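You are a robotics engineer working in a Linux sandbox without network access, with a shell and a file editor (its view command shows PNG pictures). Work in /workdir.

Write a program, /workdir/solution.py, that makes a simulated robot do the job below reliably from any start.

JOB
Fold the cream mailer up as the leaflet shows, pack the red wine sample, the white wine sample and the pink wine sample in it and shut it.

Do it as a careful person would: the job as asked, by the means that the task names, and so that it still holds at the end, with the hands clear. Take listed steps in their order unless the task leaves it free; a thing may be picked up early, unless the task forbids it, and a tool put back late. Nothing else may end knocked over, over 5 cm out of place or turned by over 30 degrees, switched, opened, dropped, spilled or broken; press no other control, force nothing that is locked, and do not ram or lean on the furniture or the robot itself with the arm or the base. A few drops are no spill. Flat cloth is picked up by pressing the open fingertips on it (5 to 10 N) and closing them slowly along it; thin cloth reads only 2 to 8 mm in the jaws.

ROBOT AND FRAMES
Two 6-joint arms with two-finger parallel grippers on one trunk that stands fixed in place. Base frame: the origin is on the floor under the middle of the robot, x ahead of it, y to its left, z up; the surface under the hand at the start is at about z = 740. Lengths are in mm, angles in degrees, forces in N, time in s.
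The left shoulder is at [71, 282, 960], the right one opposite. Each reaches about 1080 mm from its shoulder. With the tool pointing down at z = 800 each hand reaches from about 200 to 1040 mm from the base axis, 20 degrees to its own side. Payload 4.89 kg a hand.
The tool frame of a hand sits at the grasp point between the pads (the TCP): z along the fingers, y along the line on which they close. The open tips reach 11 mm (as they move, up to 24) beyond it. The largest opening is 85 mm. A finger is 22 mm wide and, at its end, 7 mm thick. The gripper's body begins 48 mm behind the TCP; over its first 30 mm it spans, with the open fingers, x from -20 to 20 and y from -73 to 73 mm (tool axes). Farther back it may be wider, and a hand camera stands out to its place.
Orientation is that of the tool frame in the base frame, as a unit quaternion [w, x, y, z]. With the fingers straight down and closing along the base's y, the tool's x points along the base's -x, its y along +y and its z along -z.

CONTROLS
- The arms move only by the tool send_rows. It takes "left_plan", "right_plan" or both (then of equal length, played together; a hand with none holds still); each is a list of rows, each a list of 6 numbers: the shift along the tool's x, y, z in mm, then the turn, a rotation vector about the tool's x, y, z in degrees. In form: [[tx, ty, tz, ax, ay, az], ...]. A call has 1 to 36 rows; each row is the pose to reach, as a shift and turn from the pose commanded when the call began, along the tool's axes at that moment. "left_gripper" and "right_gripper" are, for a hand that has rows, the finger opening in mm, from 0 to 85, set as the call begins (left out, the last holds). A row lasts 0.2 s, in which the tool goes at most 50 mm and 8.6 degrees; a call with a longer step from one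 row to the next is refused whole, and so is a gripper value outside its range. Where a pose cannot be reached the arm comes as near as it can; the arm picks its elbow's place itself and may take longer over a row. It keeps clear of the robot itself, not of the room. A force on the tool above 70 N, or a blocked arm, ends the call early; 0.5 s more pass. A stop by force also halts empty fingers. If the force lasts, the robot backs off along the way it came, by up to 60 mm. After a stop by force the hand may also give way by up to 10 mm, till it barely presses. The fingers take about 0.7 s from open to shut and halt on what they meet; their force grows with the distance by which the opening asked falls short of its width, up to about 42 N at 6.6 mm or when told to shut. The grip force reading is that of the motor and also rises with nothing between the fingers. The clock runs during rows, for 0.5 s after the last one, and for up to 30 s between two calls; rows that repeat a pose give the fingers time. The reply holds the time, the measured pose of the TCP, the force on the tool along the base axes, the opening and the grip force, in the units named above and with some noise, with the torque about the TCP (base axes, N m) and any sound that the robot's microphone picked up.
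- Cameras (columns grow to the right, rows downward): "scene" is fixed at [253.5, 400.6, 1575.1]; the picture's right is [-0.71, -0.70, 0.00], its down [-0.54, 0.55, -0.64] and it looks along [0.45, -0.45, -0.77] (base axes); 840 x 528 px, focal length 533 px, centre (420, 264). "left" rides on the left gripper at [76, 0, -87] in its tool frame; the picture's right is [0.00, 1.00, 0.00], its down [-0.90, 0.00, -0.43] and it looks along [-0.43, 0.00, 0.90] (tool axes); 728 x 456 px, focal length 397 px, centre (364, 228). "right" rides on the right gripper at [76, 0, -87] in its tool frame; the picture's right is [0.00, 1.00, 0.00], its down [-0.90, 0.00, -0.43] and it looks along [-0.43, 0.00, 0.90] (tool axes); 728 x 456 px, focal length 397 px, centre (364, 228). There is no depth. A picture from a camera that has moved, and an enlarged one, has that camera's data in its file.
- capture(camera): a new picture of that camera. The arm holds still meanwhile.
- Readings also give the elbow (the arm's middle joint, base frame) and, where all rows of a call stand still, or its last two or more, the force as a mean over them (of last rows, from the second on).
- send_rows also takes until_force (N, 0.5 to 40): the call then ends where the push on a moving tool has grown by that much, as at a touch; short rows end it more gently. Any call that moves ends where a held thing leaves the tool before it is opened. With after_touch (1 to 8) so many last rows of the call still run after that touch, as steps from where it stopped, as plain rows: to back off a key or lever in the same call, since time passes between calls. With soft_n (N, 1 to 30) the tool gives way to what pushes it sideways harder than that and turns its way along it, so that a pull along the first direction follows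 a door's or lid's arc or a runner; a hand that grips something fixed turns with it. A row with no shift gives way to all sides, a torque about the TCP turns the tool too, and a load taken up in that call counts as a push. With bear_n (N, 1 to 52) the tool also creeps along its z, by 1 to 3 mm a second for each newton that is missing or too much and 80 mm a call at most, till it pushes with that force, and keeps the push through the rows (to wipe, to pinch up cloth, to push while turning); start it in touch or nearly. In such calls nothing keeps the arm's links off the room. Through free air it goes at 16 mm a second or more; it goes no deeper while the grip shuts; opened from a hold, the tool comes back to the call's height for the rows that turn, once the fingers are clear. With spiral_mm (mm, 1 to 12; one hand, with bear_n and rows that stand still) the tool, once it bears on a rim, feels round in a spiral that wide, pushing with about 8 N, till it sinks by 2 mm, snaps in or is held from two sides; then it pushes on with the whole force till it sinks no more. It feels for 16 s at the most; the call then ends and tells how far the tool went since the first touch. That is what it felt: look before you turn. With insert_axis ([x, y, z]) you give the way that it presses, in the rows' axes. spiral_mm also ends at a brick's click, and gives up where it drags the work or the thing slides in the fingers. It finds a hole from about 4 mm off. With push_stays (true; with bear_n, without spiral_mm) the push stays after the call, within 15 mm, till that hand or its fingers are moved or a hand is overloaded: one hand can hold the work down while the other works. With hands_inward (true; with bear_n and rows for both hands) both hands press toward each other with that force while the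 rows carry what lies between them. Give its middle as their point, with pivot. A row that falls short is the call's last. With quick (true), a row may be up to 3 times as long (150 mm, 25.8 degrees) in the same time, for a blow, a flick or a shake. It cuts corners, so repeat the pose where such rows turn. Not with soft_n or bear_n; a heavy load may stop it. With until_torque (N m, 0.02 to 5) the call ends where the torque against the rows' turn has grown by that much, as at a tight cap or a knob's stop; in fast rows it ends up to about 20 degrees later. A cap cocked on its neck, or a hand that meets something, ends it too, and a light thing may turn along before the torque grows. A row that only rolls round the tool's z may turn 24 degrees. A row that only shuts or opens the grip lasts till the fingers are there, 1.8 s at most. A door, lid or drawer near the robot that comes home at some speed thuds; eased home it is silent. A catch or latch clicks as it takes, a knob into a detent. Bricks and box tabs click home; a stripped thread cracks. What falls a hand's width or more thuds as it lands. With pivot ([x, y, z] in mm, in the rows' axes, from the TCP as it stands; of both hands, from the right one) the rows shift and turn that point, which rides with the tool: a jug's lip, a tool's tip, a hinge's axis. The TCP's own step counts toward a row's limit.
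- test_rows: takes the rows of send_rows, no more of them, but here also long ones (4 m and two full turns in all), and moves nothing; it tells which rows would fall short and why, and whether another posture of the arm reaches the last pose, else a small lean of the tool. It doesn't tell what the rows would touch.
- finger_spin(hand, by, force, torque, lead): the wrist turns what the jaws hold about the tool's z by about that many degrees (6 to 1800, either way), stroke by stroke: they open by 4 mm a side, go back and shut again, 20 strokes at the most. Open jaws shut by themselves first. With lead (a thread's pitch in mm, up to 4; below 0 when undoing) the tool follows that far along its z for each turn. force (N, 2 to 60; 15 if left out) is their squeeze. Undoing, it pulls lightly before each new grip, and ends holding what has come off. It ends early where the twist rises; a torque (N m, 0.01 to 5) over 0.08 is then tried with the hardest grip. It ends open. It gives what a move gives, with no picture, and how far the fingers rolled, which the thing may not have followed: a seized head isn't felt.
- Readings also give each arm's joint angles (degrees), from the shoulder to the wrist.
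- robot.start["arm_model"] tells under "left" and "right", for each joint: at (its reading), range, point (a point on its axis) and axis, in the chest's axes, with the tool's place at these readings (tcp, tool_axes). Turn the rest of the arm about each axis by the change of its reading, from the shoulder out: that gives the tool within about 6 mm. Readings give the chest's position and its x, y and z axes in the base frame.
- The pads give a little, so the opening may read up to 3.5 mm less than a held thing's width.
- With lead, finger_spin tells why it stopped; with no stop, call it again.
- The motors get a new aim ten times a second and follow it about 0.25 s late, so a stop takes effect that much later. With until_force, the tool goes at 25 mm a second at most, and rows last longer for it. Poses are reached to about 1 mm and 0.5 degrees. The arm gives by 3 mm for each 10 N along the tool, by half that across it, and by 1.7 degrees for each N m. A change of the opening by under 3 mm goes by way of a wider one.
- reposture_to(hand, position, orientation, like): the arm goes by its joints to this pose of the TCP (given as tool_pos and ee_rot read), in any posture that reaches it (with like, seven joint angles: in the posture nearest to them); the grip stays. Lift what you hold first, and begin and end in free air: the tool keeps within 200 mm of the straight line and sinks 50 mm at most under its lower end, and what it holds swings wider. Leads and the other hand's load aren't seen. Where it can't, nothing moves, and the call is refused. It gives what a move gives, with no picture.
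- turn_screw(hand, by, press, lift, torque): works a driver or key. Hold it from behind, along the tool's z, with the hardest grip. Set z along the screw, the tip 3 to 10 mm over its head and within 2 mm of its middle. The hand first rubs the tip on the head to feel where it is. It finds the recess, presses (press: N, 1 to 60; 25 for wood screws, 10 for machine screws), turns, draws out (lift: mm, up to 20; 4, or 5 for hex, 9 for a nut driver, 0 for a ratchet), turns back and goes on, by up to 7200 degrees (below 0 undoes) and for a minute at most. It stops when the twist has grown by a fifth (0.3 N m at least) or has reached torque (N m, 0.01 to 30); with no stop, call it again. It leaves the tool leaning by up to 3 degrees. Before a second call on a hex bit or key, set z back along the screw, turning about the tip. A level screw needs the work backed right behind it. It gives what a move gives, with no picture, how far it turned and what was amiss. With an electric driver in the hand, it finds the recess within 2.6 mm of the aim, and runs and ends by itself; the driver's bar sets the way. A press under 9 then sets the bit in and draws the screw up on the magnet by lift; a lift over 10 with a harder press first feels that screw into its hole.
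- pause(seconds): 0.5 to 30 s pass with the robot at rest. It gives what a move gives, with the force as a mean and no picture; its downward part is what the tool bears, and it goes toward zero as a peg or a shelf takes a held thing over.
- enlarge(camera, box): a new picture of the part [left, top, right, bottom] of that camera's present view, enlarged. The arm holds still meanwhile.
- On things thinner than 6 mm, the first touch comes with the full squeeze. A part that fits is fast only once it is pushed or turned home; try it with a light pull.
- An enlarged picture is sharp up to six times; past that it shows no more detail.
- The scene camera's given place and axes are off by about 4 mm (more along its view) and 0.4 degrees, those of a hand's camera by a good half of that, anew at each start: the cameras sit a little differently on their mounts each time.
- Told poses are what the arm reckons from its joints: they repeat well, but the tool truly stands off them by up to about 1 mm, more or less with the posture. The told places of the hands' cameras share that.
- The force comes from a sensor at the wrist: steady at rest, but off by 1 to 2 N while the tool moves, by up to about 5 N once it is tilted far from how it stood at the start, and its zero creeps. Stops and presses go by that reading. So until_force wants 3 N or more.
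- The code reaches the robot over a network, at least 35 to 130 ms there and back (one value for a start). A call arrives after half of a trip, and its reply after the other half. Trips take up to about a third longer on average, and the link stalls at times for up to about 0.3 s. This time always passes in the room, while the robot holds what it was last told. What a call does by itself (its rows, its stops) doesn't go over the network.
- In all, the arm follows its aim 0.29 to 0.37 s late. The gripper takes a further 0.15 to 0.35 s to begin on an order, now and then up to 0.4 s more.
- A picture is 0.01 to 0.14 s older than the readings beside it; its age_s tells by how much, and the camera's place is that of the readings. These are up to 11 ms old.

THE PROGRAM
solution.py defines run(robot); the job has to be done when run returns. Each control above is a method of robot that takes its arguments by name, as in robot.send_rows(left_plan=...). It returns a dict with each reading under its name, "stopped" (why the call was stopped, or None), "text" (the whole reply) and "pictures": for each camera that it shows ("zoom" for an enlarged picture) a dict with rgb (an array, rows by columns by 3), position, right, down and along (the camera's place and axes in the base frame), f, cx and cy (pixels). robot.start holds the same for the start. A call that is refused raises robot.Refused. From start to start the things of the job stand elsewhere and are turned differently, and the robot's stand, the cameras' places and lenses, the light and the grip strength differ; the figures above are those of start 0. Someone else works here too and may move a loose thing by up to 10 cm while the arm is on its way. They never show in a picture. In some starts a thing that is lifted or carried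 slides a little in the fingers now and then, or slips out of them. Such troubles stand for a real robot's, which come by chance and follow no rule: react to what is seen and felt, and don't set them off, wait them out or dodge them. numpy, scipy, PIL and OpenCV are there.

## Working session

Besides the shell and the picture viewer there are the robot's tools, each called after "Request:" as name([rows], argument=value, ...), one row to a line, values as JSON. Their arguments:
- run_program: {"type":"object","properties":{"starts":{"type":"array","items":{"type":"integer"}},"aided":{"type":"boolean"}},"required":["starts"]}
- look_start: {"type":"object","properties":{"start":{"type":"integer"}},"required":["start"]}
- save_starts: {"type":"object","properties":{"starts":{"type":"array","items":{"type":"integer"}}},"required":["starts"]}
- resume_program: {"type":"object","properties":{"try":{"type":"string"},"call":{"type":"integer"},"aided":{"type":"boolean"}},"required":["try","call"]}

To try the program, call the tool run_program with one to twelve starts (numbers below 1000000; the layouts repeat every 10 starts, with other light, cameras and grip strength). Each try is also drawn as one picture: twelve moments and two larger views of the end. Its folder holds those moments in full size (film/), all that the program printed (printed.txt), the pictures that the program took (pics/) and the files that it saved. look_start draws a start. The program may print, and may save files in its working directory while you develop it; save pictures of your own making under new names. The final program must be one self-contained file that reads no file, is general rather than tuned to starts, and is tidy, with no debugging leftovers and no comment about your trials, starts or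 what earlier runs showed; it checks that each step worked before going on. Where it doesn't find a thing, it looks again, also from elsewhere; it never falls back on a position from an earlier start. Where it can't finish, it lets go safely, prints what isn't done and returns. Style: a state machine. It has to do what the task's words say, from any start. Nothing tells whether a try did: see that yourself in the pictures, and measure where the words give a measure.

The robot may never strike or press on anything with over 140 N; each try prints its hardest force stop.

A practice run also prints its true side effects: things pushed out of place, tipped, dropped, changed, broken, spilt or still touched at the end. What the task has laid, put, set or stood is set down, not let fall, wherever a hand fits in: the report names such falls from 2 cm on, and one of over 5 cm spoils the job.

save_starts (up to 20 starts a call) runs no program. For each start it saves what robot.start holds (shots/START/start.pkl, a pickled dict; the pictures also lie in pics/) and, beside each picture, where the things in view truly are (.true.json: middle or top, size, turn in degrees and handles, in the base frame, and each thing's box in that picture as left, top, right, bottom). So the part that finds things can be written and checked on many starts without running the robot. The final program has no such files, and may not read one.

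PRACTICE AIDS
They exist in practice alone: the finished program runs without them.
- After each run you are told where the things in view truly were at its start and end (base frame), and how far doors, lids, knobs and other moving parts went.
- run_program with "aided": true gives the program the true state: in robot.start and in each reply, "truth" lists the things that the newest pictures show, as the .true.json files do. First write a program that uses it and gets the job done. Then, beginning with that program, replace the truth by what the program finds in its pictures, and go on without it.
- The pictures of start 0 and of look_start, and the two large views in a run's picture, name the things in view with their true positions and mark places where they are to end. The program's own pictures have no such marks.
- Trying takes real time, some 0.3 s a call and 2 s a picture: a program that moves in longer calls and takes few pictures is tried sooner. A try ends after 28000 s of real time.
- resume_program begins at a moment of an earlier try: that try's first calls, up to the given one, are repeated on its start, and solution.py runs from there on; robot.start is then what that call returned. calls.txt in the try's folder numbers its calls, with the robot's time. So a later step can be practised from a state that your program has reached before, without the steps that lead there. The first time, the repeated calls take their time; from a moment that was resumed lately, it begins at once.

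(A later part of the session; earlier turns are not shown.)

Request:
run_program(starts=[3150,6421,8832,15063,22974,34705,47216,62847,80458,99129], aided=false)

```text
start 3150: the program ran to its end; ended at 609 s after 333 calls; force stops 0; side effects: none; picture: runs/063_start3150/film.png
truly, at the start (base frame, mm): cream mailer middle [753.0, -89.0, 741.0], turned -110.0 degrees; red wine sample middle [688.0, 323.0, 748.0], turned -172.0 degrees; cream mailer inside top [756.0, -90.0, 743.0], turned -110.0 degrees; white wine sample middle [891.0, 257.0, 748.0], turned -151.0 degrees; pink wine sample middle [807.0, -397.0, 748.0], turned 158.0 degrees; cream mailer right front ear middle [625.0, -176.0, 741.0], turned to -0.0 degrees (shut 90.0, open 0.0); cream mailer right wall top middle [694.0, -250.0, 741.0], turned to 0.0 degrees (shut 90.0, open 0.0); cream mailer right inner wall middle [682.0, -283.0, 741.0], turned to 0.0 degrees (shut 90.0, open 0.0); cream mailer right outer wall middle [706.0, -216.0, 741.0], turned to -0.0 degrees (shut 90.0, open 0.0); cream mailer front wall middle [667.0, -57.0, 741.0], turned to 0.0 degrees (shut 90.0, open 0.0); cream mailer left front ear middle [712.0, 60.0, 741.0], turned to -0.0 degrees (shut 90.0, open 0.0); cream mailer right back ear middle [794.0, -238.0, 741.0], turned to 0.0 degrees (shut 90.0, open 0.0); cream mailer left inner wall middle [824.0, 106.0, 741.0], turned to 0.0 degrees (shut 90.0, open 0.0)
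truly, at the end (base frame, mm): cream mailer left wall top middle [689.0, 39.0, 807.0], turned to 88.6 degrees (shut 90.0, open 0.0); cream mailer right wall top middle [693.0, -161.0, 807.0], turned to 90.3 degrees (shut 90.0, open 0.0); cream mailer left lid wing middle [692.0, 32.0, 780.0], turned to 89.1 degrees (shut 90.0, open 0.0); cream mailer right lid wing middle [696.0, -153.0, 780.0], turned to 89.1 degrees (shut 90.0, open 0.0); cream mailer left outer wall middle [689.0, 43.0, 774.0], turned to 89.6 degrees (shut 90.0, open 0.0); cream mailer right outer wall middle [693.0, -164.0, 774.0], turned to 89.6 degrees (shut 90.0, open 0.0); cream mailer left inner wall middle [689.0, 36.0, 775.0], turned to 90.8 degrees (shut 90.0, open 0.0); cream mailer right inner wall middle [693.0, -157.0, 774.0], turned to 89.1 degrees (shut 90.0, open 0.0); cream mailer lid middle [693.0, -61.0, 805.0], turned to 92.6 degrees (shut 90.0, open 0.0); cream mailer front wall middle [633.0, -62.0, 774.0], turned to 90.8 degrees (shut 90.0, open 0.0); cream mailer tuck flap middle [636.0, -62.0, 774.0], turned to 86.9 degrees (shut 90.0, open 0.0); cream mailer back wall middle [750.0, -59.0, 774.0], turned to 89.3 degrees (shut 90.0, open 0.0)
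truly, parts that move: cream mailer right front ear turns from 90 (shut) to 0 (open) degrees: -0 at the start, -3.3 to 159.4 on the way, 89.5 at the end; cream mailer right wall top turns from 90 (shut) to 0 (open) degrees: 0 at the start, 0 to 91.7 on the way, 90.3 at the end; cream mailer right inner wall turns from 90 (shut) to 0 (open) degrees: 0 at the start, 0 to 110.7 on the way, 89.1 at the end; cream mailer right outer wall turns from 90 (shut) to 0 (open) degrees: -0 at the start, -0 to 93.3 on the way, 89.6 at the end; cream mailer front wall turns from 90 (shut) to 0 (open) degrees: 0 at the start, 0 to 136.4 on the way, 90.8 at the end; cream mailer left front ear turns from 90 (shut) to 0 (open) degrees: -0 at the start, -3.3 to 160.1 on the way, 89.5 at the end; cream mailer right back ear turns from 90 (shut) to 0 (open) degrees: 0 at the start, -0.4 to 155.8 on the way, 89.5 at the end; cream mailer left inner wall turns from 90 (shut) to 0 (open) degrees: 0 at the start, 0 to 109.5 on the way, 90.8 at the end
The mailer is folded, packed and shut.

start 6421: the program ran to its end; ended at 648 s after 356 calls; force stops 0; side effects: none; picture: runs/063_start6421/film.png
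truly, at the start (base frame, mm): cream mailer middle [736.0, -152.0, 741.0], turned -91.0 degrees; red wine sample middle [775.0, 181.0, 748.0], turned 91.0 degrees; cream mailer inside top [740.0, -152.0, 743.0], turned -91.0 degrees; white wine sample middle [949.0, 209.0, 748.0], turned -85.0 degrees; pink wine sample middle [802.0, -473.0, 748.0], turned -7.0 degrees; cream mailer right front ear middle [644.0, -276.0, 741.0], turned to -0.0 degrees (shut 90.0, open 0.0); cream mailer right inner wall middle [732.0, -359.0, 741.0], turned to 0.0 degrees (shut 90.0, open 0.0); cream mailer right wall top middle [733.0, -324.0, 741.0], turned to 0.0 degrees (shut 90.0, open 0.0); cream mailer right outer wall middle [733.0, -288.0, 741.0], turned to -0.0 degrees (shut 90.0, open 0.0); cream mailer front wall middle [645.0, -150.0, 741.0], turned to 0.0 degrees (shut 90.0, open 0.0); cream mailer right back ear middle [823.0, -279.0, 741.0], turned to 0.0 degrees (shut 90.0, open 0.0); cream mailer left front ear middle [648.0, -24.0, 741.0], turned to -0.0 degrees (shut 90.0, open 0.0); cream mailer left inner wall middle [739.0, 55.0, 741.0], turned to 0.0 degrees (shut 90.0, open 0.0); cream mailer left wall top middle [738.0, 20.0, 741.0], turned to 0.0 degrees (shut 90.0, open 0.0); cream mailer left outer wall middle [738.0, -16.0, 741.0], turned to -0.0 degrees (shut 90.0, open 0.0); cream mailer back wall middle [827.0, -153.0, 741.0], turned to -0.0 degrees (shut 90.0, open 0.0)
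truly, at the end (base frame, mm): cream mailer left wall top middle [695.0, 51.0, 806.0], turned to 92.1 degrees (shut 90.0, open 0.0); cream mailer right wall top middle [696.0, -149.0, 806.0], turned to 92.5 degrees (shut 90.0, open 0.0); cream mailer left lid wing middle [697.0, 43.0, 782.0], turned to 89.0 degrees (shut 90.0, open 0.0); cream mailer right lid wing middle [698.0, -141.0, 781.0], turned to 89.0 degrees (shut 90.0, open 0.0); cream mailer left outer wall middle [695.0, 54.0, 774.0], turned to 89.6 degrees (shut 90.0, open 0.0); cream mailer right outer wall middle [696.0, -153.0, 774.0], turned to 89.6 degrees (shut 90.0, open 0.0); cream mailer left inner wall middle [695.0, 47.0, 774.0], turned to 87.3 degrees (shut 90.0, open 0.0); cream mailer right inner wall middle [696.0, -145.0, 774.0], turned to 86.8 degrees (shut 90.0, open 0.0); cream mailer lid middle [698.0, -49.0, 806.0], turned to 91.5 degrees (shut 90.0, open 0.0); cream mailer tuck flap middle [641.0, -49.0, 776.0], turned to 88.1 degrees (shut 90.0, open 0.0); cream mailer front wall middle [637.0, -49.0, 774.0], turned to 90.8 degrees (shut 90.0, open 0.0); cream mailer back wall middle [754.0, -49.0, 774.0], turned to 89.4 degrees (shut 90.0, open 0.0)
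truly, parts that move: cream mailer right front ear turns from 90 (shut) to 0 (open) degrees: -0 at the start, -3.4 to 159.1 on the way, 89.5 at the end; cream mailer right inner wall turns from 90 (shut) to 0 (open) degrees: 0 at the start, 0 to 110.4 on the way, 86.8 at the end; cream mailer right wall top turns from 90 (shut) to 0 (open) degrees: 0 at the start, 0 to 98.8 on the way, 92.5 at the end; cream mailer right outer wall turns from 90 (shut) to 0 (open) degrees: -0 at the start, -0 to 93.6 on the way, 89.6 at the end; cream mailer front wall turns from 90 (shut) to 0 (open) degrees: 0 at the start, 0 to 136.5 on the way, 90.8 at the end; cream mailer right back ear turns from 90 (shut) to 0 (open) degrees: 0 at the start, -0.8 to 155.2 on the way, 89.5 at the end; cream mailer left front ear turns from 90 (shut) to 0 (open) degrees: -0 at the start, -3.4 to 159.7 on the way, 89.5 at the end; cream mailer left inner wall turns from 90 (shut) to 0 (open) degrees: 0 at the start, 0 to 110.7 on the way, 87.3 at the end
fetch_bottle: the red wine is not where it was
The mailer is folded, packed and shut.

start 8832: the program ran to its end; ended at 658 s after 360 calls; force stops 0; side effects: none; picture: runs/063_start8832/film.png
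truly, at the start (base frame, mm): cream mailer middle [756.0, 189.0, 741.0], turned -65.0 degrees; red wine sample middle [732.0, 491.0, 748.0], turned 166.0 degrees; cream mailer inside top [760.0, 191.0, 743.0], turned -65.0 degrees; white wine sample middle [895.0, 527.0, 748.0], turned -65.0 degrees; pink wine sample middle [846.0, -189.0, 748.0], turned -47.0 degrees; cream mailer right front ear middle [729.0, 37.0, 741.0], turned to -0.0 degrees (shut 90.0, open 0.0); cream mailer right inner wall middle [844.0, 2.0, 741.0], turned to 0.0 degrees (shut 90.0, open 0.0); cream mailer right wall top middle [829.0, 33.0, 741.0], turned to 0.0 degrees (shut 90.0, open 0.0); cream mailer right outer wall middle [814.0, 66.0, 741.0], turned to -0.0 degrees (shut 90.0, open 0.0); cream mailer front wall middle [674.0, 150.0, 741.0], turned to 0.0 degrees (shut 90.0, open 0.0); cream mailer right back ear middle [891.0, 113.0, 741.0], turned to 0.0 degrees (shut 90.0, open 0.0); cream mailer left inner wall middle [668.0, 376.0, 741.0], turned to 0.0 degrees (shut 90.0, open 0.0); cream mailer left wall top middle [683.0, 344.0, 741.0], turned to 0.0 degrees (shut 90.0, open 0.0); cream mailer left front ear middle [621.0, 265.0, 741.0], turned to -0.0 degrees (shut 90.0, open 0.0); cream mailer left outer wall middle [698.0, 312.0, 741.0], turned to -0.0 degrees (shut 90.0, open 0.0); cream mailer back wall middle [839.0, 228.0, 741.0], turned to -0.0 degrees (shut 90.0, open 0.0)
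truly, at the end (base frame, mm): cream mailer right wall top middle [691.0, -50.0, 807.0], turned to 89.0 degrees (shut 90.0, open 0.0); cream mailer left wall top middle [689.0, 150.0, 807.0], turned to 81.0 degrees (shut 90.0, open 0.0); cream mailer right lid wing middle [697.0, -42.0, 780.0], turned to 89.1 degrees (shut 90.0, open 0.0); cream mailer right front ear middle [657.0, -50.0, 774.0], turned to 89.5 degrees (shut 90.0, open 0.0); cream mailer left lid wing middle [695.0, 143.0, 780.0], turned to 89.1 degrees (shut 90.0, open 0.0); cream mailer left front ear middle [655.0, 150.0, 774.0], turned to 89.5 degrees (shut 90.0, open 0.0); cream mailer right outer wall middle [691.0, -53.0, 774.0], turned to 89.5 degrees (shut 90.0, open 0.0); cream mailer left outer wall middle [689.0, 154.0, 774.0], turned to 89.6 degrees (shut 90.0, open 0.0); cream mailer left inner wall middle [689.0, 147.0, 776.0], turned to 98.3 degrees (shut 90.0, open 0.0); cream mailer right inner wall middle [691.0, -46.0, 775.0], turned to 90.3 degrees (shut 90.0, open 0.0); cream mailer lid middle [695.0, 50.0, 805.0], turned to 95.4 degrees (shut 90.0, open 0.0); cream mailer tuck flap middle [636.0, 50.0, 774.0], turned to 83.6 degrees (shut 90.0, open 0.0); cream mailer front wall middle [629.0, 49.0, 774.0], turned to 86.9 degrees (shut 90.0, open 0.0); cream mailer back wall middle [750.0, 51.0, 774.0], turned to 86.5 degrees (shut 90.0, open 0.0)
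truly, parts that move: cream mailer right front ear turns from 90 (shut) to 0 (open) degrees: -0 at the start, -2.2 to 160.3 on the way, 89.5 at the end; cream mailer right inner wall turns from 90 (shut) to 0 (open) degrees: 0 at the start, 0 to 108.2 on the way, 90.3 at the end; cream mailer right wall top turns from 90 (shut) to 0 (open) degrees: 0 at the start, 0 to 90.3 on the way, 89 at the end; cream mailer right outer wall turns from 90 (shut) to 0 (open) degrees: -0 at the start, -0 to 93.4 on the way, 89.5 at the end; cream mailer front wall turns from 90 (shut) to 0 (open) degrees: 0 at the start, 0 to 135.8 on the way, 86.9 at the end; cream mailer right back ear turns from 90 (shut) to 0 (open) degrees: 0 at the start, -2.3 to 155.6 on the way, 89.5 at the end; cream mailer left inner wall turns from 90 (shut) to 0 (open) degrees: 0 at the start, 0 to 112.7 on the way, 98.3 at the end; cream mailer left wall top turns from 90 (shut) to 0 (open) degrees: 0 at the start, 0 to 82.3 on the way, 81 at the end
The mailer is folded, packed and shut.

start 15063: the program ran to its end; ended at 652 s after 333 calls; force stops 0; side effects: none; picture: runs/063_start15063/film.png
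truly, at the start (base frame, mm): cream mailer middle [714.0, 83.0, 741.0], turned -84.0 degrees; red wine sample middle [801.0, 374.0, 748.0], turned -155.0 degrees; cream mailer inside top [718.0, 84.0, 743.0], turned -84.0 degrees; white wine sample middle [1004.0, 289.0, 748.0], turned -152.0 degrees; pink wine sample middle [980.0, -104.0, 748.0], turned -32.0 degrees; cream mailer right front ear middle [639.0, -52.0, 741.0], turned to -0.0 degrees (shut 90.0, open 0.0); cream mailer right wall top middle [734.0, -88.0, 741.0], turned to 0.0 degrees (shut 90.0, open 0.0); cream mailer left front ear middle [611.0, 198.0, 741.0], turned to -0.0 degrees (shut 90.0, open 0.0); cream mailer right outer wall middle [730.0, -52.0, 741.0], turned to -0.0 degrees (shut 90.0, open 0.0); cream mailer right inner wall middle [737.0, -123.0, 741.0], turned to 0.0 degrees (shut 90.0, open 0.0); cream mailer front wall middle [624.0, 73.0, 741.0], turned to 0.0 degrees (shut 90.0, open 0.0); cream mailer left inner wall middle [691.0, 289.0, 741.0], turned to 0.0 degrees (shut 90.0, open 0.0); cream mailer left wall top middle [695.0, 254.0, 741.0], turned to 0.0 degrees (shut 90.0, open 0.0); cream mailer left outer wall middle [699.0, 218.0, 741.0], turned to -0.0 degrees (shut 90.0, open 0.0); cream mailer right back ear middle [818.0, -32.0, 741.0], turned to 0.0 degrees (shut 90.0, open 0.0); cream mailer left back ear middle [789.0, 218.0, 741.0], turned to 0.0 degrees (shut 90.0, open 0.0)
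truly, at the end (base frame, mm): cream mailer left wall top middle [685.0, 116.0, 807.0], turned to 88.9 degrees (shut 90.0, open 0.0); cream mailer right wall top middle [696.0, -84.0, 807.0], turned to 90.3 degrees (shut 90.0, open 0.0); cream mailer left lid wing middle [689.0, 109.0, 782.0], turned to 89.0 degrees (shut 90.0, open 0.0); cream mailer right lid wing middle [699.0, -76.0, 782.0], turned to 89.0 degrees (shut 90.0, open 0.0); cream mailer left outer wall middle [685.0, 120.0, 774.0], turned to 89.6 degrees (shut 90.0, open 0.0); cream mailer right front ear middle [663.0, -85.0, 773.0], turned to 89.5 degrees (shut 90.0, open 0.0); cream mailer right outer wall middle [696.0, -87.0, 774.0], turned to 89.6 degrees (shut 90.0, open 0.0); cream mailer left inner wall middle [685.0, 113.0, 775.0], turned to 90.5 degrees (shut 90.0, open 0.0); cream mailer right inner wall middle [696.0, -80.0, 774.0], turned to 89.0 degrees (shut 90.0, open 0.0); cream mailer lid middle [694.0, 17.0, 806.0], turned to 92.9 degrees (shut 90.0, open 0.0); cream mailer tuck flap middle [636.0, 13.0, 776.0], turned to 86.4 degrees (shut 90.0, open 0.0); cream mailer front wall middle [632.0, 13.0, 774.0], turned to 89.5 degrees (shut 90.0, open 0.0); cream mailer back wall middle [750.0, 20.0, 774.0], turned to 87.8 degrees (shut 90.0, open 0.0)
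truly, parts that move: cream mailer right front ear turns from 90 (shut) to 0 (open) degrees: -0 at the start, -4.6 to 157.7 on the way, 89.5 at the end; cream mailer right wall top turns from 90 (shut) to 0 (open) degrees: 0 at the start, 0 to 92.2 on the way, 90.3 at the end; cream mailer left front ear turns from 90 (shut) to 0 (open) degrees: -0 at the start, -4.6 to 160.8 on the way, 89.5 at the end; cream mailer right outer wall turns from 90 (shut) to 0 (open) degrees: -0 at the start, -0 to 92.4 on the way, 89.6 at the end; cream mailer right inner wall turns from 90 (shut) to 0 (open) degrees: 0 at the start, 0 to 109.5 on the way, 89 at the end; cream mailer front wall turns from 90 (shut) to 0 (open) degrees: 0 at the start, 0 to 137.2 on the way, 89.5 at the end; cream mailer left inner wall turns from 90 (shut) to 0 (open) degrees: 0 at the start, 0 to 109.2 on the way, 90.5 at the end; cream mailer left wall top turns from 90 (shut) to 0 (open) degrees: 0 at the start, 0 to 99.3 on the way, 88.9 at the end
The mailer is folded, packed and shut.

start 22974: the program ran to its end; ended at 703 s after 390 calls; force stops 0; side effects: none; picture: runs/063_start22974/film.png
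truly, at the start (base frame, mm): cream mailer middle [766.0, 79.0, 741.0], turned -130.0 degrees; red wine sample middle [706.0, 307.0, 748.0], turned -44.0 degrees; cream mailer inside top [769.0, 77.0, 743.0], turned -130.0 degrees; white wine sample middle [865.0, 364.0, 748.0], turned 134.0 degrees; pink wine sample middle [812.0, -312.0, 748.0], turned 143.0 degrees; cream mailer right inner wall middle [633.0, -80.0, 741.0], turned to 0.0 degrees (shut 90.0, open 0.0); cream mailer right wall top middle [656.0, -53.0, 741.0], turned to -0.0 degrees (shut 90.0, open 0.0); cream mailer right outer wall middle [679.0, -25.0, 741.0], turned to -0.0 degrees (shut 90.0, open 0.0); cream mailer right front ear middle [616.0, 40.0, 741.0], turned to -0.0 degrees (shut 90.0, open 0.0); cream mailer right back ear middle [754.0, -75.0, 741.0], turned to 0.0 degrees (shut 90.0, open 0.0); cream mailer left front ear middle [778.0, 233.0, 741.0], turned to -0.0 degrees (shut 90.0, open 0.0); cream mailer front wall middle [696.0, 137.0, 741.0], turned to 0.0 degrees (shut 90.0, open 0.0); cream mailer right lid wing middle [830.0, -126.0, 741.0], turned to 0.0 degrees (shut 90.0, open 0.0); cream mailer left outer wall middle [853.0, 184.0, 741.0], turned to -0.0 degrees (shut 90.0, open 0.0); cream mailer left wall top middle [876.0, 211.0, 741.0], turned to 0.0 degrees (shut 90.0, open 0.0); cream mailer left inner wall middle [899.0, 238.0, 741.0], turned to 0.0 degrees (shut 90.0, open 0.0)
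truly, at the end (base frame, mm): cream mailer left wall top middle [688.0, 120.0, 806.0], turned to 92.8 degrees (shut 90.0, open 0.0); cream mailer right wall top middle [693.0, -81.0, 806.0], turned to 92.5 degrees (shut 90.0, open 0.0); cream mailer left lid wing middle [691.0, 112.0, 781.0], turned to 89.0 degrees (shut 90.0, open 0.0); cream mailer right lid wing middle [696.0, -73.0, 781.0], turned to 89.0 degrees (shut 90.0, open 0.0); cream mailer left outer wall middle [688.0, 123.0, 774.0], turned to 89.6 degrees (shut 90.0, open 0.0); cream mailer right outer wall middle [693.0, -84.0, 774.0], turned to 89.6 degrees (shut 90.0, open 0.0); cream mailer left inner wall middle [689.0, 116.0, 774.0], turned to 86.6 degrees (shut 90.0, open 0.0); cream mailer right inner wall middle [693.0, -77.0, 774.0], turned to 86.8 degrees (shut 90.0, open 0.0); cream mailer lid middle [693.0, 20.0, 805.0], turned to 92.0 degrees (shut 90.0, open 0.0); cream mailer tuck flap middle [636.0, 18.0, 775.0], turned to 87.5 degrees (shut 90.0, open 0.0); cream mailer front wall middle [633.0, 18.0, 774.0], turned to 90.6 degrees (shut 90.0, open 0.0); cream mailer back wall middle [750.0, 21.0, 774.0], turned to 89.1 degrees (shut 90.0, open 0.0)
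truly, parts that move: cream mailer right inner wall turns from 90 (shut) to 0 (open) degrees: 0 at the start, 0 to 109.5 on the way, 86.8 at the end; cream mailer right wall top turns from 90 (shut) to 0 (open) degrees: -0 at the start, -0 to 99.2 on the way, 92.5 at the end; cream mailer right outer wall turns from 90 (shut) to 0 (open) degrees: -0 at the start, -0 to 92.9 on the way, 89.6 at the end; cream mailer right front ear turns from 90 (shut) to 0 (open) degrees: -0 at the start, -2 to 160 on the way, 89.5 at the end; cream mailer right back ear turns from 90 (shut) to 0 (open) degrees: 0 at the start, -0.4 to 154.2 on the way, 89.5 at the end; cream mailer left front ear turns from 90 (shut) to 0 (open) degrees: -0 at the start, -2 to 160.2 on the way, 89.5 at the end; cream mailer front wall turns from 90 (shut) to 0 (open) degrees: 0 at the start, 0 to 135.5 on the way, 90.6 at the end; cream mailer right lid wing turns from 90 (shut) to 0 (open) degrees: 0 at the start, 0 to 166.8 on the way, 89 at the end
fetch_bottle: a move was stopped: stopped in row 6 (left hand): the held thing left the tool; the commanded pose is now the measured one
The mailer is folded, packed and shut.

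start 34705: the program ran to its end; ended at 716 s after 387 calls; force stops 0; side effects: none; picture: runs/063_start34705/film.png
truly, at the start (base frame, mm): cream mailer middle [861.0, -40.0, 741.0], turned 129.0 degrees; red wine sample middle [803.0, 346.0, 748.0], turned 163.0 degrees; cream mailer inside top [858.0, -42.0, 743.0], turned 129.0 degrees; white wine sample middle [1100.0, 302.0, 748.0], turned 71.0 degrees; pink wine sample middle [822.0, -421.0, 748.0], turned -74.0 degrees; cream mailer right inner wall middle [730.0, 121.0, 741.0], turned to 0.0 degrees (shut 90.0, open 0.0); cream mailer left lid wing middle [794.0, -244.0, 741.0], turned to 0.0 degrees (shut 90.0, open 0.0); cream mailer tuck flap middle [654.0, -208.0, 741.0], turned to -0.0 degrees (shut 90.0, open 0.0); cream mailer right wall top middle [752.0, 94.0, 741.0], turned to 0.0 degrees (shut 90.0, open 0.0); cream mailer lid middle [721.0, -154.0, 741.0], turned to -0.0 degrees (shut 90.0, open 0.0); cream mailer right outer wall middle [775.0, 66.0, 741.0], turned to -0.0 degrees (shut 90.0, open 0.0); cream mailer left back ear middle [871.0, -194.0, 741.0], turned to 0.0 degrees (shut 90.0, open 0.0); cream mailer right back ear middle [712.0, 1.0, 741.0], turned to 0.0 degrees (shut 90.0, open 0.0); cream mailer right front ear middle [851.0, 114.0, 741.0], turned to -0.0 degrees (shut 90.0, open 0.0); cream mailer back wall middle [790.0, -97.0, 741.0], turned to -0.0 degrees (shut 90.0, open 0.0); cream mailer right lid wing middle [647.0, -64.0, 741.0], turned to 0.0 degrees (shut 90.0, open 0.0)
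truly, at the end (base frame, mm): cream mailer left wall top middle [731.0, 90.0, 807.0], turned to 88.0 degrees (shut 90.0, open 0.0); cream mailer right wall top middle [735.0, -110.0, 807.0], turned to 90.4 degrees (shut 90.0, open 0.0); cream mailer left lid wing middle [734.0, 83.0, 781.0], turned to 89.1 degrees (shut 90.0, open 0.0); cream mailer right lid wing middle [738.0, -102.0, 781.0], turned to 89.1 degrees (shut 90.0, open 0.0); cream mailer left outer wall middle [731.0, 94.0, 774.0], turned to 89.6 degrees (shut 90.0, open 0.0); cream mailer left inner wall middle [731.0, 86.0, 775.0], turned to 91.4 degrees (shut 90.0, open 0.0); cream mailer right outer wall middle [735.0, -113.0, 774.0], turned to 89.6 degrees (shut 90.0, open 0.0); cream mailer right inner wall middle [735.0, -106.0, 774.0], turned to 89.0 degrees (shut 90.0, open 0.0); cream mailer lid middle [736.0, -10.0, 805.0], turned to 92.6 degrees (shut 90.0, open 0.0); cream mailer tuck flap middle [678.0, -11.0, 774.0], turned to 86.9 degrees (shut 90.0, open 0.0); cream mailer front wall middle [675.0, -11.0, 774.0], turned to 90.8 degrees (shut 90.0, open 0.0); cream mailer back wall middle [792.0, -9.0, 774.0], turned to 89.0 degrees (shut 90.0, open 0.0)
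truly, parts that move: cream mailer right inner wall turns from 90 (shut) to 0 (open) degrees: 0 at the start, 0 to 109.3 on the way, 89 at the end; cream mailer left lid wing turns from 90 (shut) to 0 (open) degrees: 0 at the start, 0 to 167.9 on the way, 89.1 at the end; cream mailer tuck flap turns from 90 (shut) to 0 (open) degrees: -0 at the start, -0.4 to 120.5 on the way, 86.9 at the end; cream mailer right wall top turns from 90 (shut) to 0 (open) degrees: 0 at the start, 0 to 92 on the way, 90.4 at the end; cream mailer lid turns from 90 (shut) to 0 (open) degrees: -0 at the start, -2.7 to 92.6 on the way, 92.6 at the end; cream mailer right outer wall turns from 90 (shut) to 0 (open) degrees: -0 at the start, -0 to 92 on the way, 89.6 at the end; cream mailer left back ear turns from 90 (shut) to 0 (open) degrees: 0 at the start, -1.1 to 154.5 on the way, 89.5 at the end; cream mailer right back ear turns from 90 (shut) to 0 (open) degrees: 0 at the start, -1.1 to 156.2 on the way, 89.5 at the end
The mailer is folded, packed and shut.

start 47216: the program ran to its end; ended at 659 s after 358 calls; force stops 0; side effects: none; picture: runs/063_start47216/film.png
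truly, at the start (base frame, mm): cream mailer middle [754.0, 69.0, 741.0], turned -52.0 degrees; red wine sample middle [709.0, 401.0, 748.0], turned -114.0 degrees; cream mailer inside top [757.0, 72.0, 743.0], turned -52.0 degrees; white wine sample middle [888.0, 410.0, 748.0], turned -69.0 degrees; pink wine sample middle [749.0, -397.0, 748.0], turned 177.0 degrees; cream mailer left inner wall middle [626.0, 232.0, 741.0], turned to 0.0 degrees (shut 90.0, open 0.0); cream mailer left wall top middle [647.0, 204.0, 741.0], turned to -0.0 degrees (shut 90.0, open 0.0); cream mailer left outer wall middle [670.0, 176.0, 741.0], turned to -0.0 degrees (shut 90.0, open 0.0); cream mailer left front ear middle [605.0, 113.0, 741.0], turned to -0.0 degrees (shut 90.0, open 0.0); cream mailer left back ear middle [746.0, 224.0, 741.0], turned to 0.0 degrees (shut 90.0, open 0.0); cream mailer right front ear middle [761.0, -85.0, 741.0], turned to -0.0 degrees (shut 90.0, open 0.0); cream mailer front wall middle [683.0, 13.0, 741.0], turned to 0.0 degrees (shut 90.0, open 0.0); cream mailer left lid wing middle [824.0, 272.0, 741.0], turned to 0.0 degrees (shut 90.0, open 0.0); cream mailer right outer wall middle [838.0, -38.0, 741.0], turned to -0.0 degrees (shut 90.0, open 0.0); cream mailer right wall top middle [860.0, -66.0, 741.0], turned to 0.0 degrees (shut 90.0, open 0.0); cream mailer right inner wall middle [882.0, -94.0, 741.0], turned to 0.0 degrees (shut 90.0, open 0.0)
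truly, at the end (base frame, mm): cream mailer left wall top middle [691.0, 120.0, 806.0], turned to 92.2 degrees (shut 90.0, open 0.0); cream mailer right wall top middle [703.0, -80.0, 806.0], turned to 92.9 degrees (shut 90.0, open 0.0); cream mailer left lid wing middle [694.0, 112.0, 781.0], turned to 89.0 degrees (shut 90.0, open 0.0); cream mailer right lid wing middle [705.0, -72.0, 781.0], turned to 89.0 degrees (shut 90.0, open 0.0); cream mailer left outer wall middle [691.0, 123.0, 774.0], turned to 89.6 degrees (shut 90.0, open 0.0); cream mailer right outer wall middle [704.0, -84.0, 774.0], turned to 89.6 degrees (shut 90.0, open 0.0); cream mailer left inner wall middle [692.0, 116.0, 774.0], turned to 87.1 degrees (shut 90.0, open 0.0); cream mailer right inner wall middle [703.0, -76.0, 774.0], turned to 86.5 degrees (shut 90.0, open 0.0); cream mailer lid middle [699.0, 20.0, 806.0], turned to 91.5 degrees (shut 90.0, open 0.0); cream mailer tuck flap middle [642.0, 16.0, 775.0], turned to 88.1 degrees (shut 90.0, open 0.0); cream mailer front wall middle [639.0, 16.0, 774.0], turned to 90.8 degrees (shut 90.0, open 0.0); cream mailer back wall middle [756.0, 23.0, 774.0], turned to 89.5 degrees (shut 90.0, open 0.0)
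truly, parts that move: cream mailer left inner wall turns from 90 (shut) to 0 (open) degrees: 0 at the start, 0 to 110 on the way, 87.1 at the end; cream mailer left wall top turns from 90 (shut) to 0 (open) degrees: -0 at the start, -0 to 93.8 on the way, 92.2 at the end; cream mailer left outer wall turns from 90 (shut) to 0 (open) degrees: -0 at the start, -0 to 94 on the way, 89.6 at the end; cream mailer left front ear turns from 90 (shut) to 0 (open) degrees: -0 at the start, -4.4 to 159.5 on the way, 89.5 at the end; cream mailer left back ear turns from 90 (shut) to 0 (open) degrees: 0 at the start, -0.6 to 156.2 on the way, 89.5 at the end; cream mailer right front ear turns from 90 (shut) to 0 (open) degrees: -0 at the start, -4.4 to 158.3 on the way, 89.5 at the end; cream mailer front wall turns from 90 (shut) to 0 (open) degrees: 0 at the start, 0 to 137.1 on the way, 90.8 at the end; cream mailer left lid wing turns from 90 (shut) to 0 (open) degrees: 0 at the start, 0 to 167.9 on the way, 89 at the end
fetch_bottle: a move was stopped: stopped in row 3 (left hand): the held thing left the tool; the commanded pose is now the measured one
The mailer is folded, packed and shut.

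start 62847: the program ran to its end; ended at 624 s after 333 calls; force stops 0; side effects: none; picture: runs/063_start62847/film.png
truly, at the start (base frame, mm): cream mailer middle [740.0, -12.0, 741.0], turned -75.0 degrees; red wine sample middle [933.0, 243.0, 748.0], turned 167.0 degrees; cream mailer inside top [744.0, -11.0, 743.0], turned -75.0 degrees; white wine sample middle [753.0, 427.0, 748.0], turned 102.0 degrees; pink wine sample middle [780.0, -322.0, 748.0], turned -84.0 degrees; cream mailer right front ear middle [685.0, -156.0, 741.0], turned to -0.0 degrees (shut 90.0, open 0.0); cream mailer left inner wall middle [687.0, 189.0, 741.0], turned to 0.0 degrees (shut 90.0, open 0.0); cream mailer right wall top middle [783.0, -178.0, 741.0], turned to 0.0 degrees (shut 90.0, open 0.0); cream mailer right outer wall middle [774.0, -143.0, 741.0], turned to -0.0 degrees (shut 90.0, open 0.0); cream mailer right inner wall middle [792.0, -212.0, 741.0], turned to 0.0 degrees (shut 90.0, open 0.0); cream mailer left wall top middle [696.0, 155.0, 741.0], turned to 0.0 degrees (shut 90.0, open 0.0); cream mailer front wall middle [652.0, -35.0, 741.0], turned to 0.0 degrees (shut 90.0, open 0.0); cream mailer left outer wall middle [705.0, 120.0, 741.0], turned to -0.0 degrees (shut 90.0, open 0.0); cream mailer left front ear middle [621.0, 88.0, 741.0], turned to -0.0 degrees (shut 90.0, open 0.0); cream mailer right back ear middle [858.0, -111.0, 741.0], turned to 0.0 degrees (shut 90.0, open 0.0); cream mailer left back ear middle [795.0, 133.0, 741.0], turned to 0.0 degrees (shut 90.0, open 0.0)
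truly, at the end (base frame, mm): cream mailer right wall top middle [699.0, -121.0, 806.0], turned to 92.7 degrees (shut 90.0, open 0.0); cream mailer left wall top middle [691.0, 80.0, 806.0], turned to 92.7 degrees (shut 90.0, open 0.0); cream mailer left lid wing middle [694.0, 72.0, 781.0], turned to 89.1 degrees (shut 90.0, open 0.0); cream mailer right lid wing middle [702.0, -113.0, 781.0], turned to 89.1 degrees (shut 90.0, open 0.0); cream mailer left outer wall middle [691.0, 83.0, 774.0], turned to 89.6 degrees (shut 90.0, open 0.0); cream mailer right outer wall middle [699.0, -124.0, 774.0], turned to 89.6 degrees (shut 90.0, open 0.0); cream mailer right inner wall middle [699.0, -117.0, 774.0], turned to 86.7 degrees (shut 90.0, open 0.0); cream mailer left inner wall middle [691.0, 76.0, 774.0], turned to 86.7 degrees (shut 90.0, open 0.0); cream mailer lid middle [698.0, -20.0, 805.0], turned to 92.3 degrees (shut 90.0, open 0.0); cream mailer tuck flap middle [641.0, -23.0, 774.0], turned to 87.2 degrees (shut 90.0, open 0.0); cream mailer front wall middle [637.0, -23.0, 774.0], turned to 90.8 degrees (shut 90.0, open 0.0); cream mailer back wall middle [754.0, -18.0, 774.0], turned to 89.2 degrees (shut 90.0, open 0.0)
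truly, parts that move: cream mailer right front ear turns from 90 (shut) to 0 (open) degrees: -0 at the start, -2.9 to 161.7 on the way, 89.5 at the end; cream mailer left inner wall turns from 90 (shut) to 0 (open) degrees: 0 at the start, 0 to 108.7 on the way, 86.7 at the end; cream mailer right wall top turns from 90 (shut) to 0 (open) degrees: 0 at the start, 0 to 98.5 on the way, 92.7 at the end; cream mailer right outer wall turns from 90 (shut) to 0 (open) degrees: -0 at the start, -0 to 94 on the way, 89.6 at the end; cream mailer right inner wall turns from 90 (shut) to 0 (open) degrees: 0 at the start, 0 to 109.1 on the way, 86.7 at the end; cream mailer left wall top turns from 90 (shut) to 0 (open) degrees: 0 at the start, 0 to 99 on the way, 92.7 at the end; cream mailer front wall turns from 90 (shut) to 0 (open) degrees: 0 at the start, 0 to 136.2 on the way, 90.8 at the end; cream mailer left outer wall turns from 90 (shut) to 0 (open) degrees: -0 at the start, -0 to 91.5 on the way, 89.6 at the end
The mailer is folded, packed and shut.

start 80458: the program ran to its end; ended at 690 s after 388 calls; force stops 0; side effects: none; picture: runs/063_start80458/film.png
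truly, at the start (base frame, mm): cream mailer middle [724.0, -12.0, 741.0], turned -71.0 degrees; red wine sample middle [803.0, 294.0, 748.0], turned 35.0 degrees; cream mailer inside top [728.0, -11.0, 743.0], turned -71.0 degrees; white wine sample middle [664.0, 323.0, 748.0], turned -63.0 degrees; pink wine sample middle [703.0, -400.0, 748.0], turned 3.0 degrees; cream mailer left inner wall middle [657.0, 184.0, 741.0], turned to 0.0 degrees (shut 90.0, open 0.0); cream mailer left wall top middle [668.0, 150.0, 741.0], turned to 0.0 degrees (shut 90.0, open 0.0); cream mailer right front ear middle [681.0, -160.0, 741.0], turned to -0.0 degrees (shut 90.0, open 0.0); cream mailer left front ear middle [598.0, 78.0, 741.0], turned to -0.0 degrees (shut 90.0, open 0.0); cream mailer left outer wall middle [680.0, 117.0, 741.0], turned to -0.0 degrees (shut 90.0, open 0.0); cream mailer left back ear middle [768.0, 136.0, 741.0], turned to 0.0 degrees (shut 90.0, open 0.0); cream mailer front wall middle [638.0, -42.0, 741.0], turned to 0.0 degrees (shut 90.0, open 0.0); cream mailer right wall top middle [780.0, -174.0, 741.0], turned to 0.0 degrees (shut 90.0, open 0.0); cream mailer right outer wall middle [769.0, -141.0, 741.0], turned to -0.0 degrees (shut 90.0, open 0.0); cream mailer right inner wall middle [792.0, -208.0, 741.0], turned to 0.0 degrees (shut 90.0, open 0.0); cream mailer left lid wing middle [857.0, 157.0, 741.0], turned to 0.0 degrees (shut 90.0, open 0.0)
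truly, at the end (base frame, mm): cream mailer right wall top middle [689.0, -100.0, 806.0], turned to 92.9 degrees (shut 90.0, open 0.0); cream mailer left wall top middle [691.0, 100.0, 806.0], turned to 91.5 degrees (shut 90.0, open 0.0); cream mailer right lid wing middle [692.0, -92.0, 781.0], turned to 89.0 degrees (shut 90.0, open 0.0); cream mailer left lid wing middle [693.0, 92.0, 781.0], turned to 89.0 degrees (shut 90.0, open 0.0); cream mailer right outer wall middle [689.0, -104.0, 774.0], turned to 89.6 degrees (shut 90.0, open 0.0); cream mailer left outer wall middle [691.0, 103.0, 774.0], turned to 89.6 degrees (shut 90.0, open 0.0); cream mailer right inner wall middle [689.0, -96.0, 774.0], turned to 86.5 degrees (shut 90.0, open 0.0); cream mailer left inner wall middle [691.0, 96.0, 774.0], turned to 87.9 degrees (shut 90.0, open 0.0); cream mailer lid middle [692.0, 0.0, 805.0], turned to 91.9 degrees (shut 90.0, open 0.0); cream mailer tuck flap middle [635.0, 0.0, 775.0], turned to 87.6 degrees (shut 90.0, open 0.0); cream mailer front wall middle [632.0, 0.0, 774.0], turned to 90.8 degrees (shut 90.0, open 0.0); cream mailer back wall middle [749.0, 0.0, 774.0], turned to 89.2 degrees (shut 90.0, open 0.0)
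truly, parts that move: cream mailer left inner wall turns from 90 (shut) to 0 (open) degrees: 0 at the start, 0 to 110 on the way, 87.9 at the end; cream mailer left wall top turns from 90 (shut) to 0 (open) degrees: 0 at the start, 0 to 93.2 on the way, 91.5 at the end; cream mailer right front ear turns from 90 (shut) to 0 (open) degrees: -0 at the start, -2.1 to 160.6 on the way, 89.5 at the end; cream mailer left front ear turns from 90 (shut) to 0 (open) degrees: -0 at the start, -2.1 to 160.7 on the way, 89.5 at the end; cream mailer left outer wall turns from 90 (shut) to 0 (open) degrees: -0 at the start, -0 to 93.3 on the way, 89.6 at the end; cream mailer left back ear turns from 90 (shut) to 0 (open) degrees: 0 at the start, -1.7 to 153.7 on the way, 89.5 at the end; cream mailer front wall turns from 90 (shut) to 0 (open) degrees: 0 at the start, 0 to 135.6 on the way, 90.8 at the end; cream mailer right wall top turns from 90 (shut) to 0 (open) degrees: 0 at the start, 0 to 99.1 on the way, 92.9 at the end
fetch_bottle: a move was stopped: stopped in row 10 (right hand): the held thing left the tool; the commanded pose is now the measured one
The mailer is folded, packed and shut.

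start 99129: the program ran to its end; ended at 692 s after 369 calls; force stops 0; side effects: none; picture: runs/063_start99129/film.png
truly, at the start (base frame, mm): cream mailer middle [836.0, 54.0, 741.0], turned 55.0 degrees; red wine sample middle [878.0, 386.0, 748.0], turned 83.0 degrees; cream mailer inside top [832.0, 56.0, 743.0], turned 55.0 degrees; white wine sample middle [773.0, 548.0, 748.0], turned 139.0 degrees; pink wine sample middle [780.0, -266.0, 748.0], turned 85.0 degrees; cream mailer left inner wall middle [718.0, -116.0, 741.0], turned to 0.0 degrees (shut 90.0, open 0.0); cream mailer left wall top middle [738.0, -87.0, 741.0], turned to 0.0 degrees (shut 90.0, open 0.0); cream mailer left outer wall middle [758.0, -58.0, 741.0], turned to -0.0 degrees (shut 90.0, open 0.0); cream mailer left back ear middle [690.0, 2.0, 741.0], turned to 0.0 degrees (shut 90.0, open 0.0); cream mailer tuck flap middle [617.0, 206.0, 741.0], turned to -0.0 degrees (shut 90.0, open 0.0); cream mailer left front ear middle [838.0, -101.0, 741.0], turned to -0.0 degrees (shut 90.0, open 0.0); cream mailer left lid wing middle [621.0, 62.0, 741.0], turned to 0.0 degrees (shut 90.0, open 0.0); cream mailer right lid wing middle [753.0, 253.0, 741.0], turned to 0.0 degrees (shut 90.0, open 0.0); cream mailer lid middle [687.0, 157.0, 741.0], turned to -0.0 degrees (shut 90.0, open 0.0); cream mailer back wall middle [761.0, 106.0, 741.0], turned to -0.0 degrees (shut 90.0, open 0.0); cream mailer front wall middle [910.0, 2.0, 741.0], turned to 0.0 degrees (shut 90.0, open 0.0)
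truly, at the end (base frame, mm): cream mailer left wall top middle [695.0, 111.0, 806.0], turned to 92.4 degrees (shut 90.0, open 0.0); cream mailer right wall top middle [701.0, -89.0, 806.0], turned to 92.8 degrees (shut 90.0, open 0.0); cream mailer left lid wing middle [697.0, 103.0, 782.0], turned to 89.0 degrees (shut 90.0, open 0.0); cream mailer right lid wing middle [703.0, -81.0, 781.0], turned to 89.0 degrees (shut 90.0, open 0.0); cream mailer left outer wall middle [695.0, 114.0, 774.0], turned to 89.6 degrees (shut 90.0, open 0.0); cream mailer left inner wall middle [695.0, 107.0, 774.0], turned to 87.0 degrees (shut 90.0, open 0.0); cream mailer right outer wall middle [701.0, -93.0, 774.0], turned to 89.6 degrees (shut 90.0, open 0.0); cream mailer right inner wall middle [701.0, -86.0, 774.0], turned to 86.5 degrees (shut 90.0, open 0.0); cream mailer lid middle [700.0, 11.0, 806.0], turned to 91.4 degrees (shut 90.0, open 0.0); cream mailer tuck flap middle [643.0, 9.0, 776.0], turned to 88.2 degrees (shut 90.0, open 0.0); cream mailer front wall middle [640.0, 9.0, 774.0], turned to 90.8 degrees (shut 90.0, open 0.0); cream mailer back wall middle [757.0, 13.0, 774.0], turned to 89.5 degrees (shut 90.0, open 0.0)
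truly, parts that move: cream mailer left inner wall turns from 90 (shut) to 0 (open) degrees: 0 at the start, 0 to 111.2 on the way, 87 at the end; cream mailer left wall top turns from 90 (shut) to 0 (open) degrees: 0 at the start, 0 to 94.2 on the way, 92.4 at the end; cream mailer left outer wall turns from 90 (shut) to 0 (open) degrees: -0 at the start, -0 to 94.1 on the way, 89.6 at the end; cream mailer left back ear turns from 90 (shut) to 0 (open) degrees: 0 at the start, -0.8 to 154.5 on the way, 89.5 at the end; cream mailer tuck flap turns from 90 (shut) to 0 (open) degrees: -0 at the start, -0.3 to 115.7 on the way, 88.2 at the end; cream mailer left front ear turns from 90 (shut) to 0 (open) degrees: -0 at the start, -2.1 to 162.4 on the way, 89.5 at the end; cream mailer left lid wing turns from 90 (shut) to 0 (open) degrees: 0 at the start, 0 to 167.4 on the way, 89 at the end; cream mailer right lid wing turns from 90 (shut) to 0 (open) degrees: 0 at the start, -0.5 to 167.3 on the way, 89 at the end
The mailer is folded, packed and shut.
```

```bash
cd /workdir; cmp solution.py runs/063_start3150/solution.py && echo same; python3 - <<'E'
import glob, cv2, numpy as np
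tops, ends = [], []
for s in (3150, 6421, 8832, 15063, 22974, 34705, 47216, 62847, 80458, 99129):
    F = sorted(glob.glob(f'runs/063_start{s}/pics/*_right.png'))
    for f, out in ((F[-3], tops), (F[-1], ends)):
        im = cv2.resize(cv2.imread(f)[60:300, 250:530], (260, 222), interpolation=cv2.INTER_AREA)
        cv2.putText(im, str(s), (4, 20), 0, .6, (0, 255, 255), 2); out.append(im)
cv2.imwrite('pics/final_check.png', np.vstack([np.hstack(r) for r in (tops[:5], ends[:5], tops[5:], ends[5:])]))
E
sed -n '140,185p' runs/063_start8832/calls.txt | awk '{printf "%s %s %s; ", $1,$2,substr($4,1,1)}'
```

```text
same
140 255.2 c; 141 255.2 c; 142 258.5 s; 143 258.5 c; 144 259.9 s; 145 262.2 s; 146 265.8 s; 147 270.1 s; 148 272.6 s; 149 274.0 s; 150 275.2 s; 151 276.7 s; 152 279.4 s; 153 279.5 c; 154 279.6 c; 155 282.6 s; 156 282.7 c; 157 284.0 s; 158 286.3 s; 159 290.8 s; 160 295.1 s; 161 297.8 s; 162 299.1 s; 163 300.3 s; 164 301.8 s; 165 304.5 s; 166 304.6 c; 167 304.7 c; 168 307.5 s; 169 307.5 c; 170 308.7 s; 171 310.0 s; 172 312.0 s; 173 313.4 s; 174 315.4 s; 175 316.7 s; 176 318.0 s; 177 321.8 s; 178 331.8 s; 179 333.1 s; 180 335.3 s; 181 337.9 s; 182 339.8 s; 183 340.8 s; 184 342.8 s; 185 345.7 s; 
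```

View /workdir/pics/final_check.png

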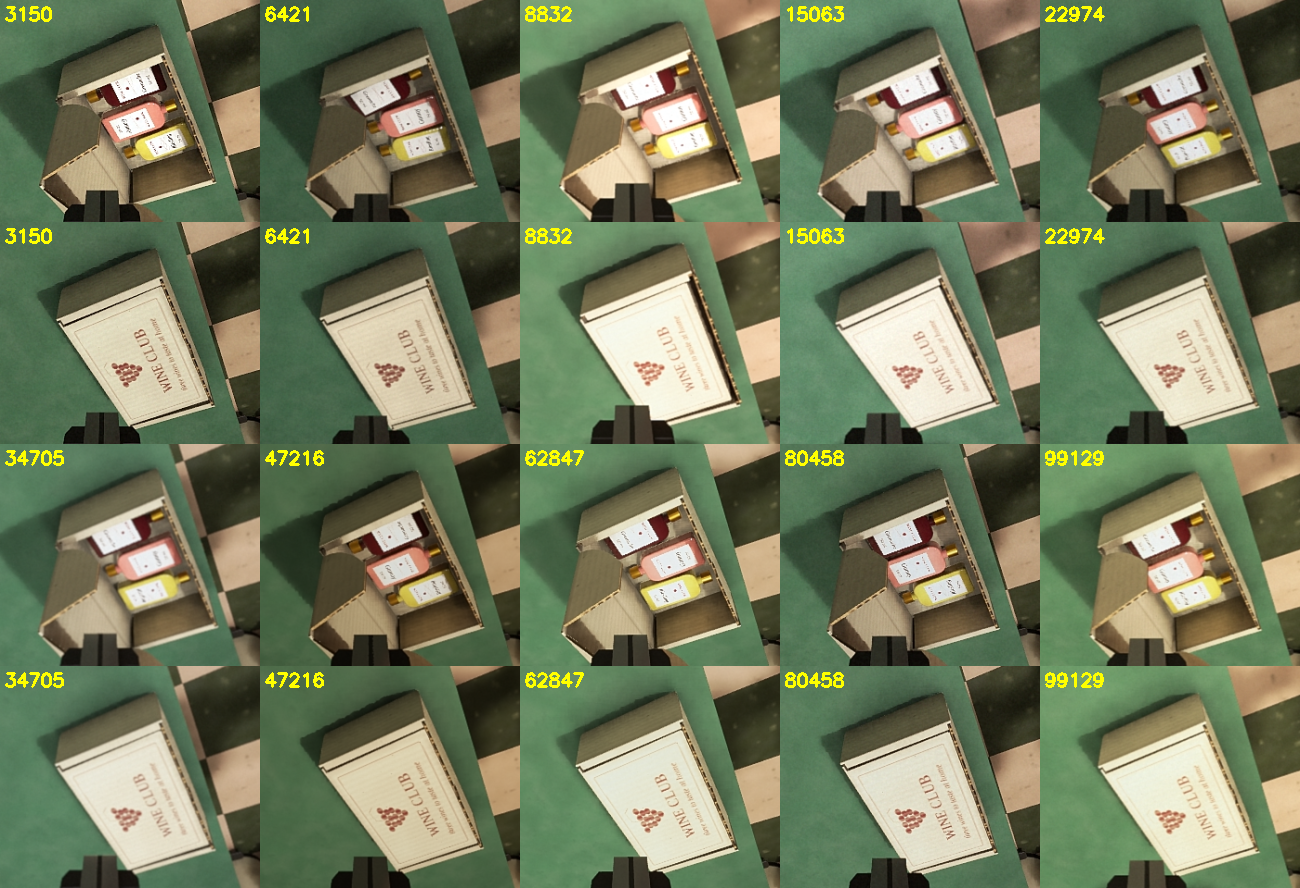

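```bash
cd /workdir; cmp solution.py dev/old/solution_v63.py && echo same; wc solution.py; python3 -m py_compile solution.py && echo ok; ls; grep -n -i -E "truth|open\(|pickle|\.save|imwrite|debug|start [0-9]|trial|TODO" solution.py
```

```text
same
 1463  9151 75334 solution.py
ok
__pycache__
dev
pics
runs
shots
solution.py
start0
```

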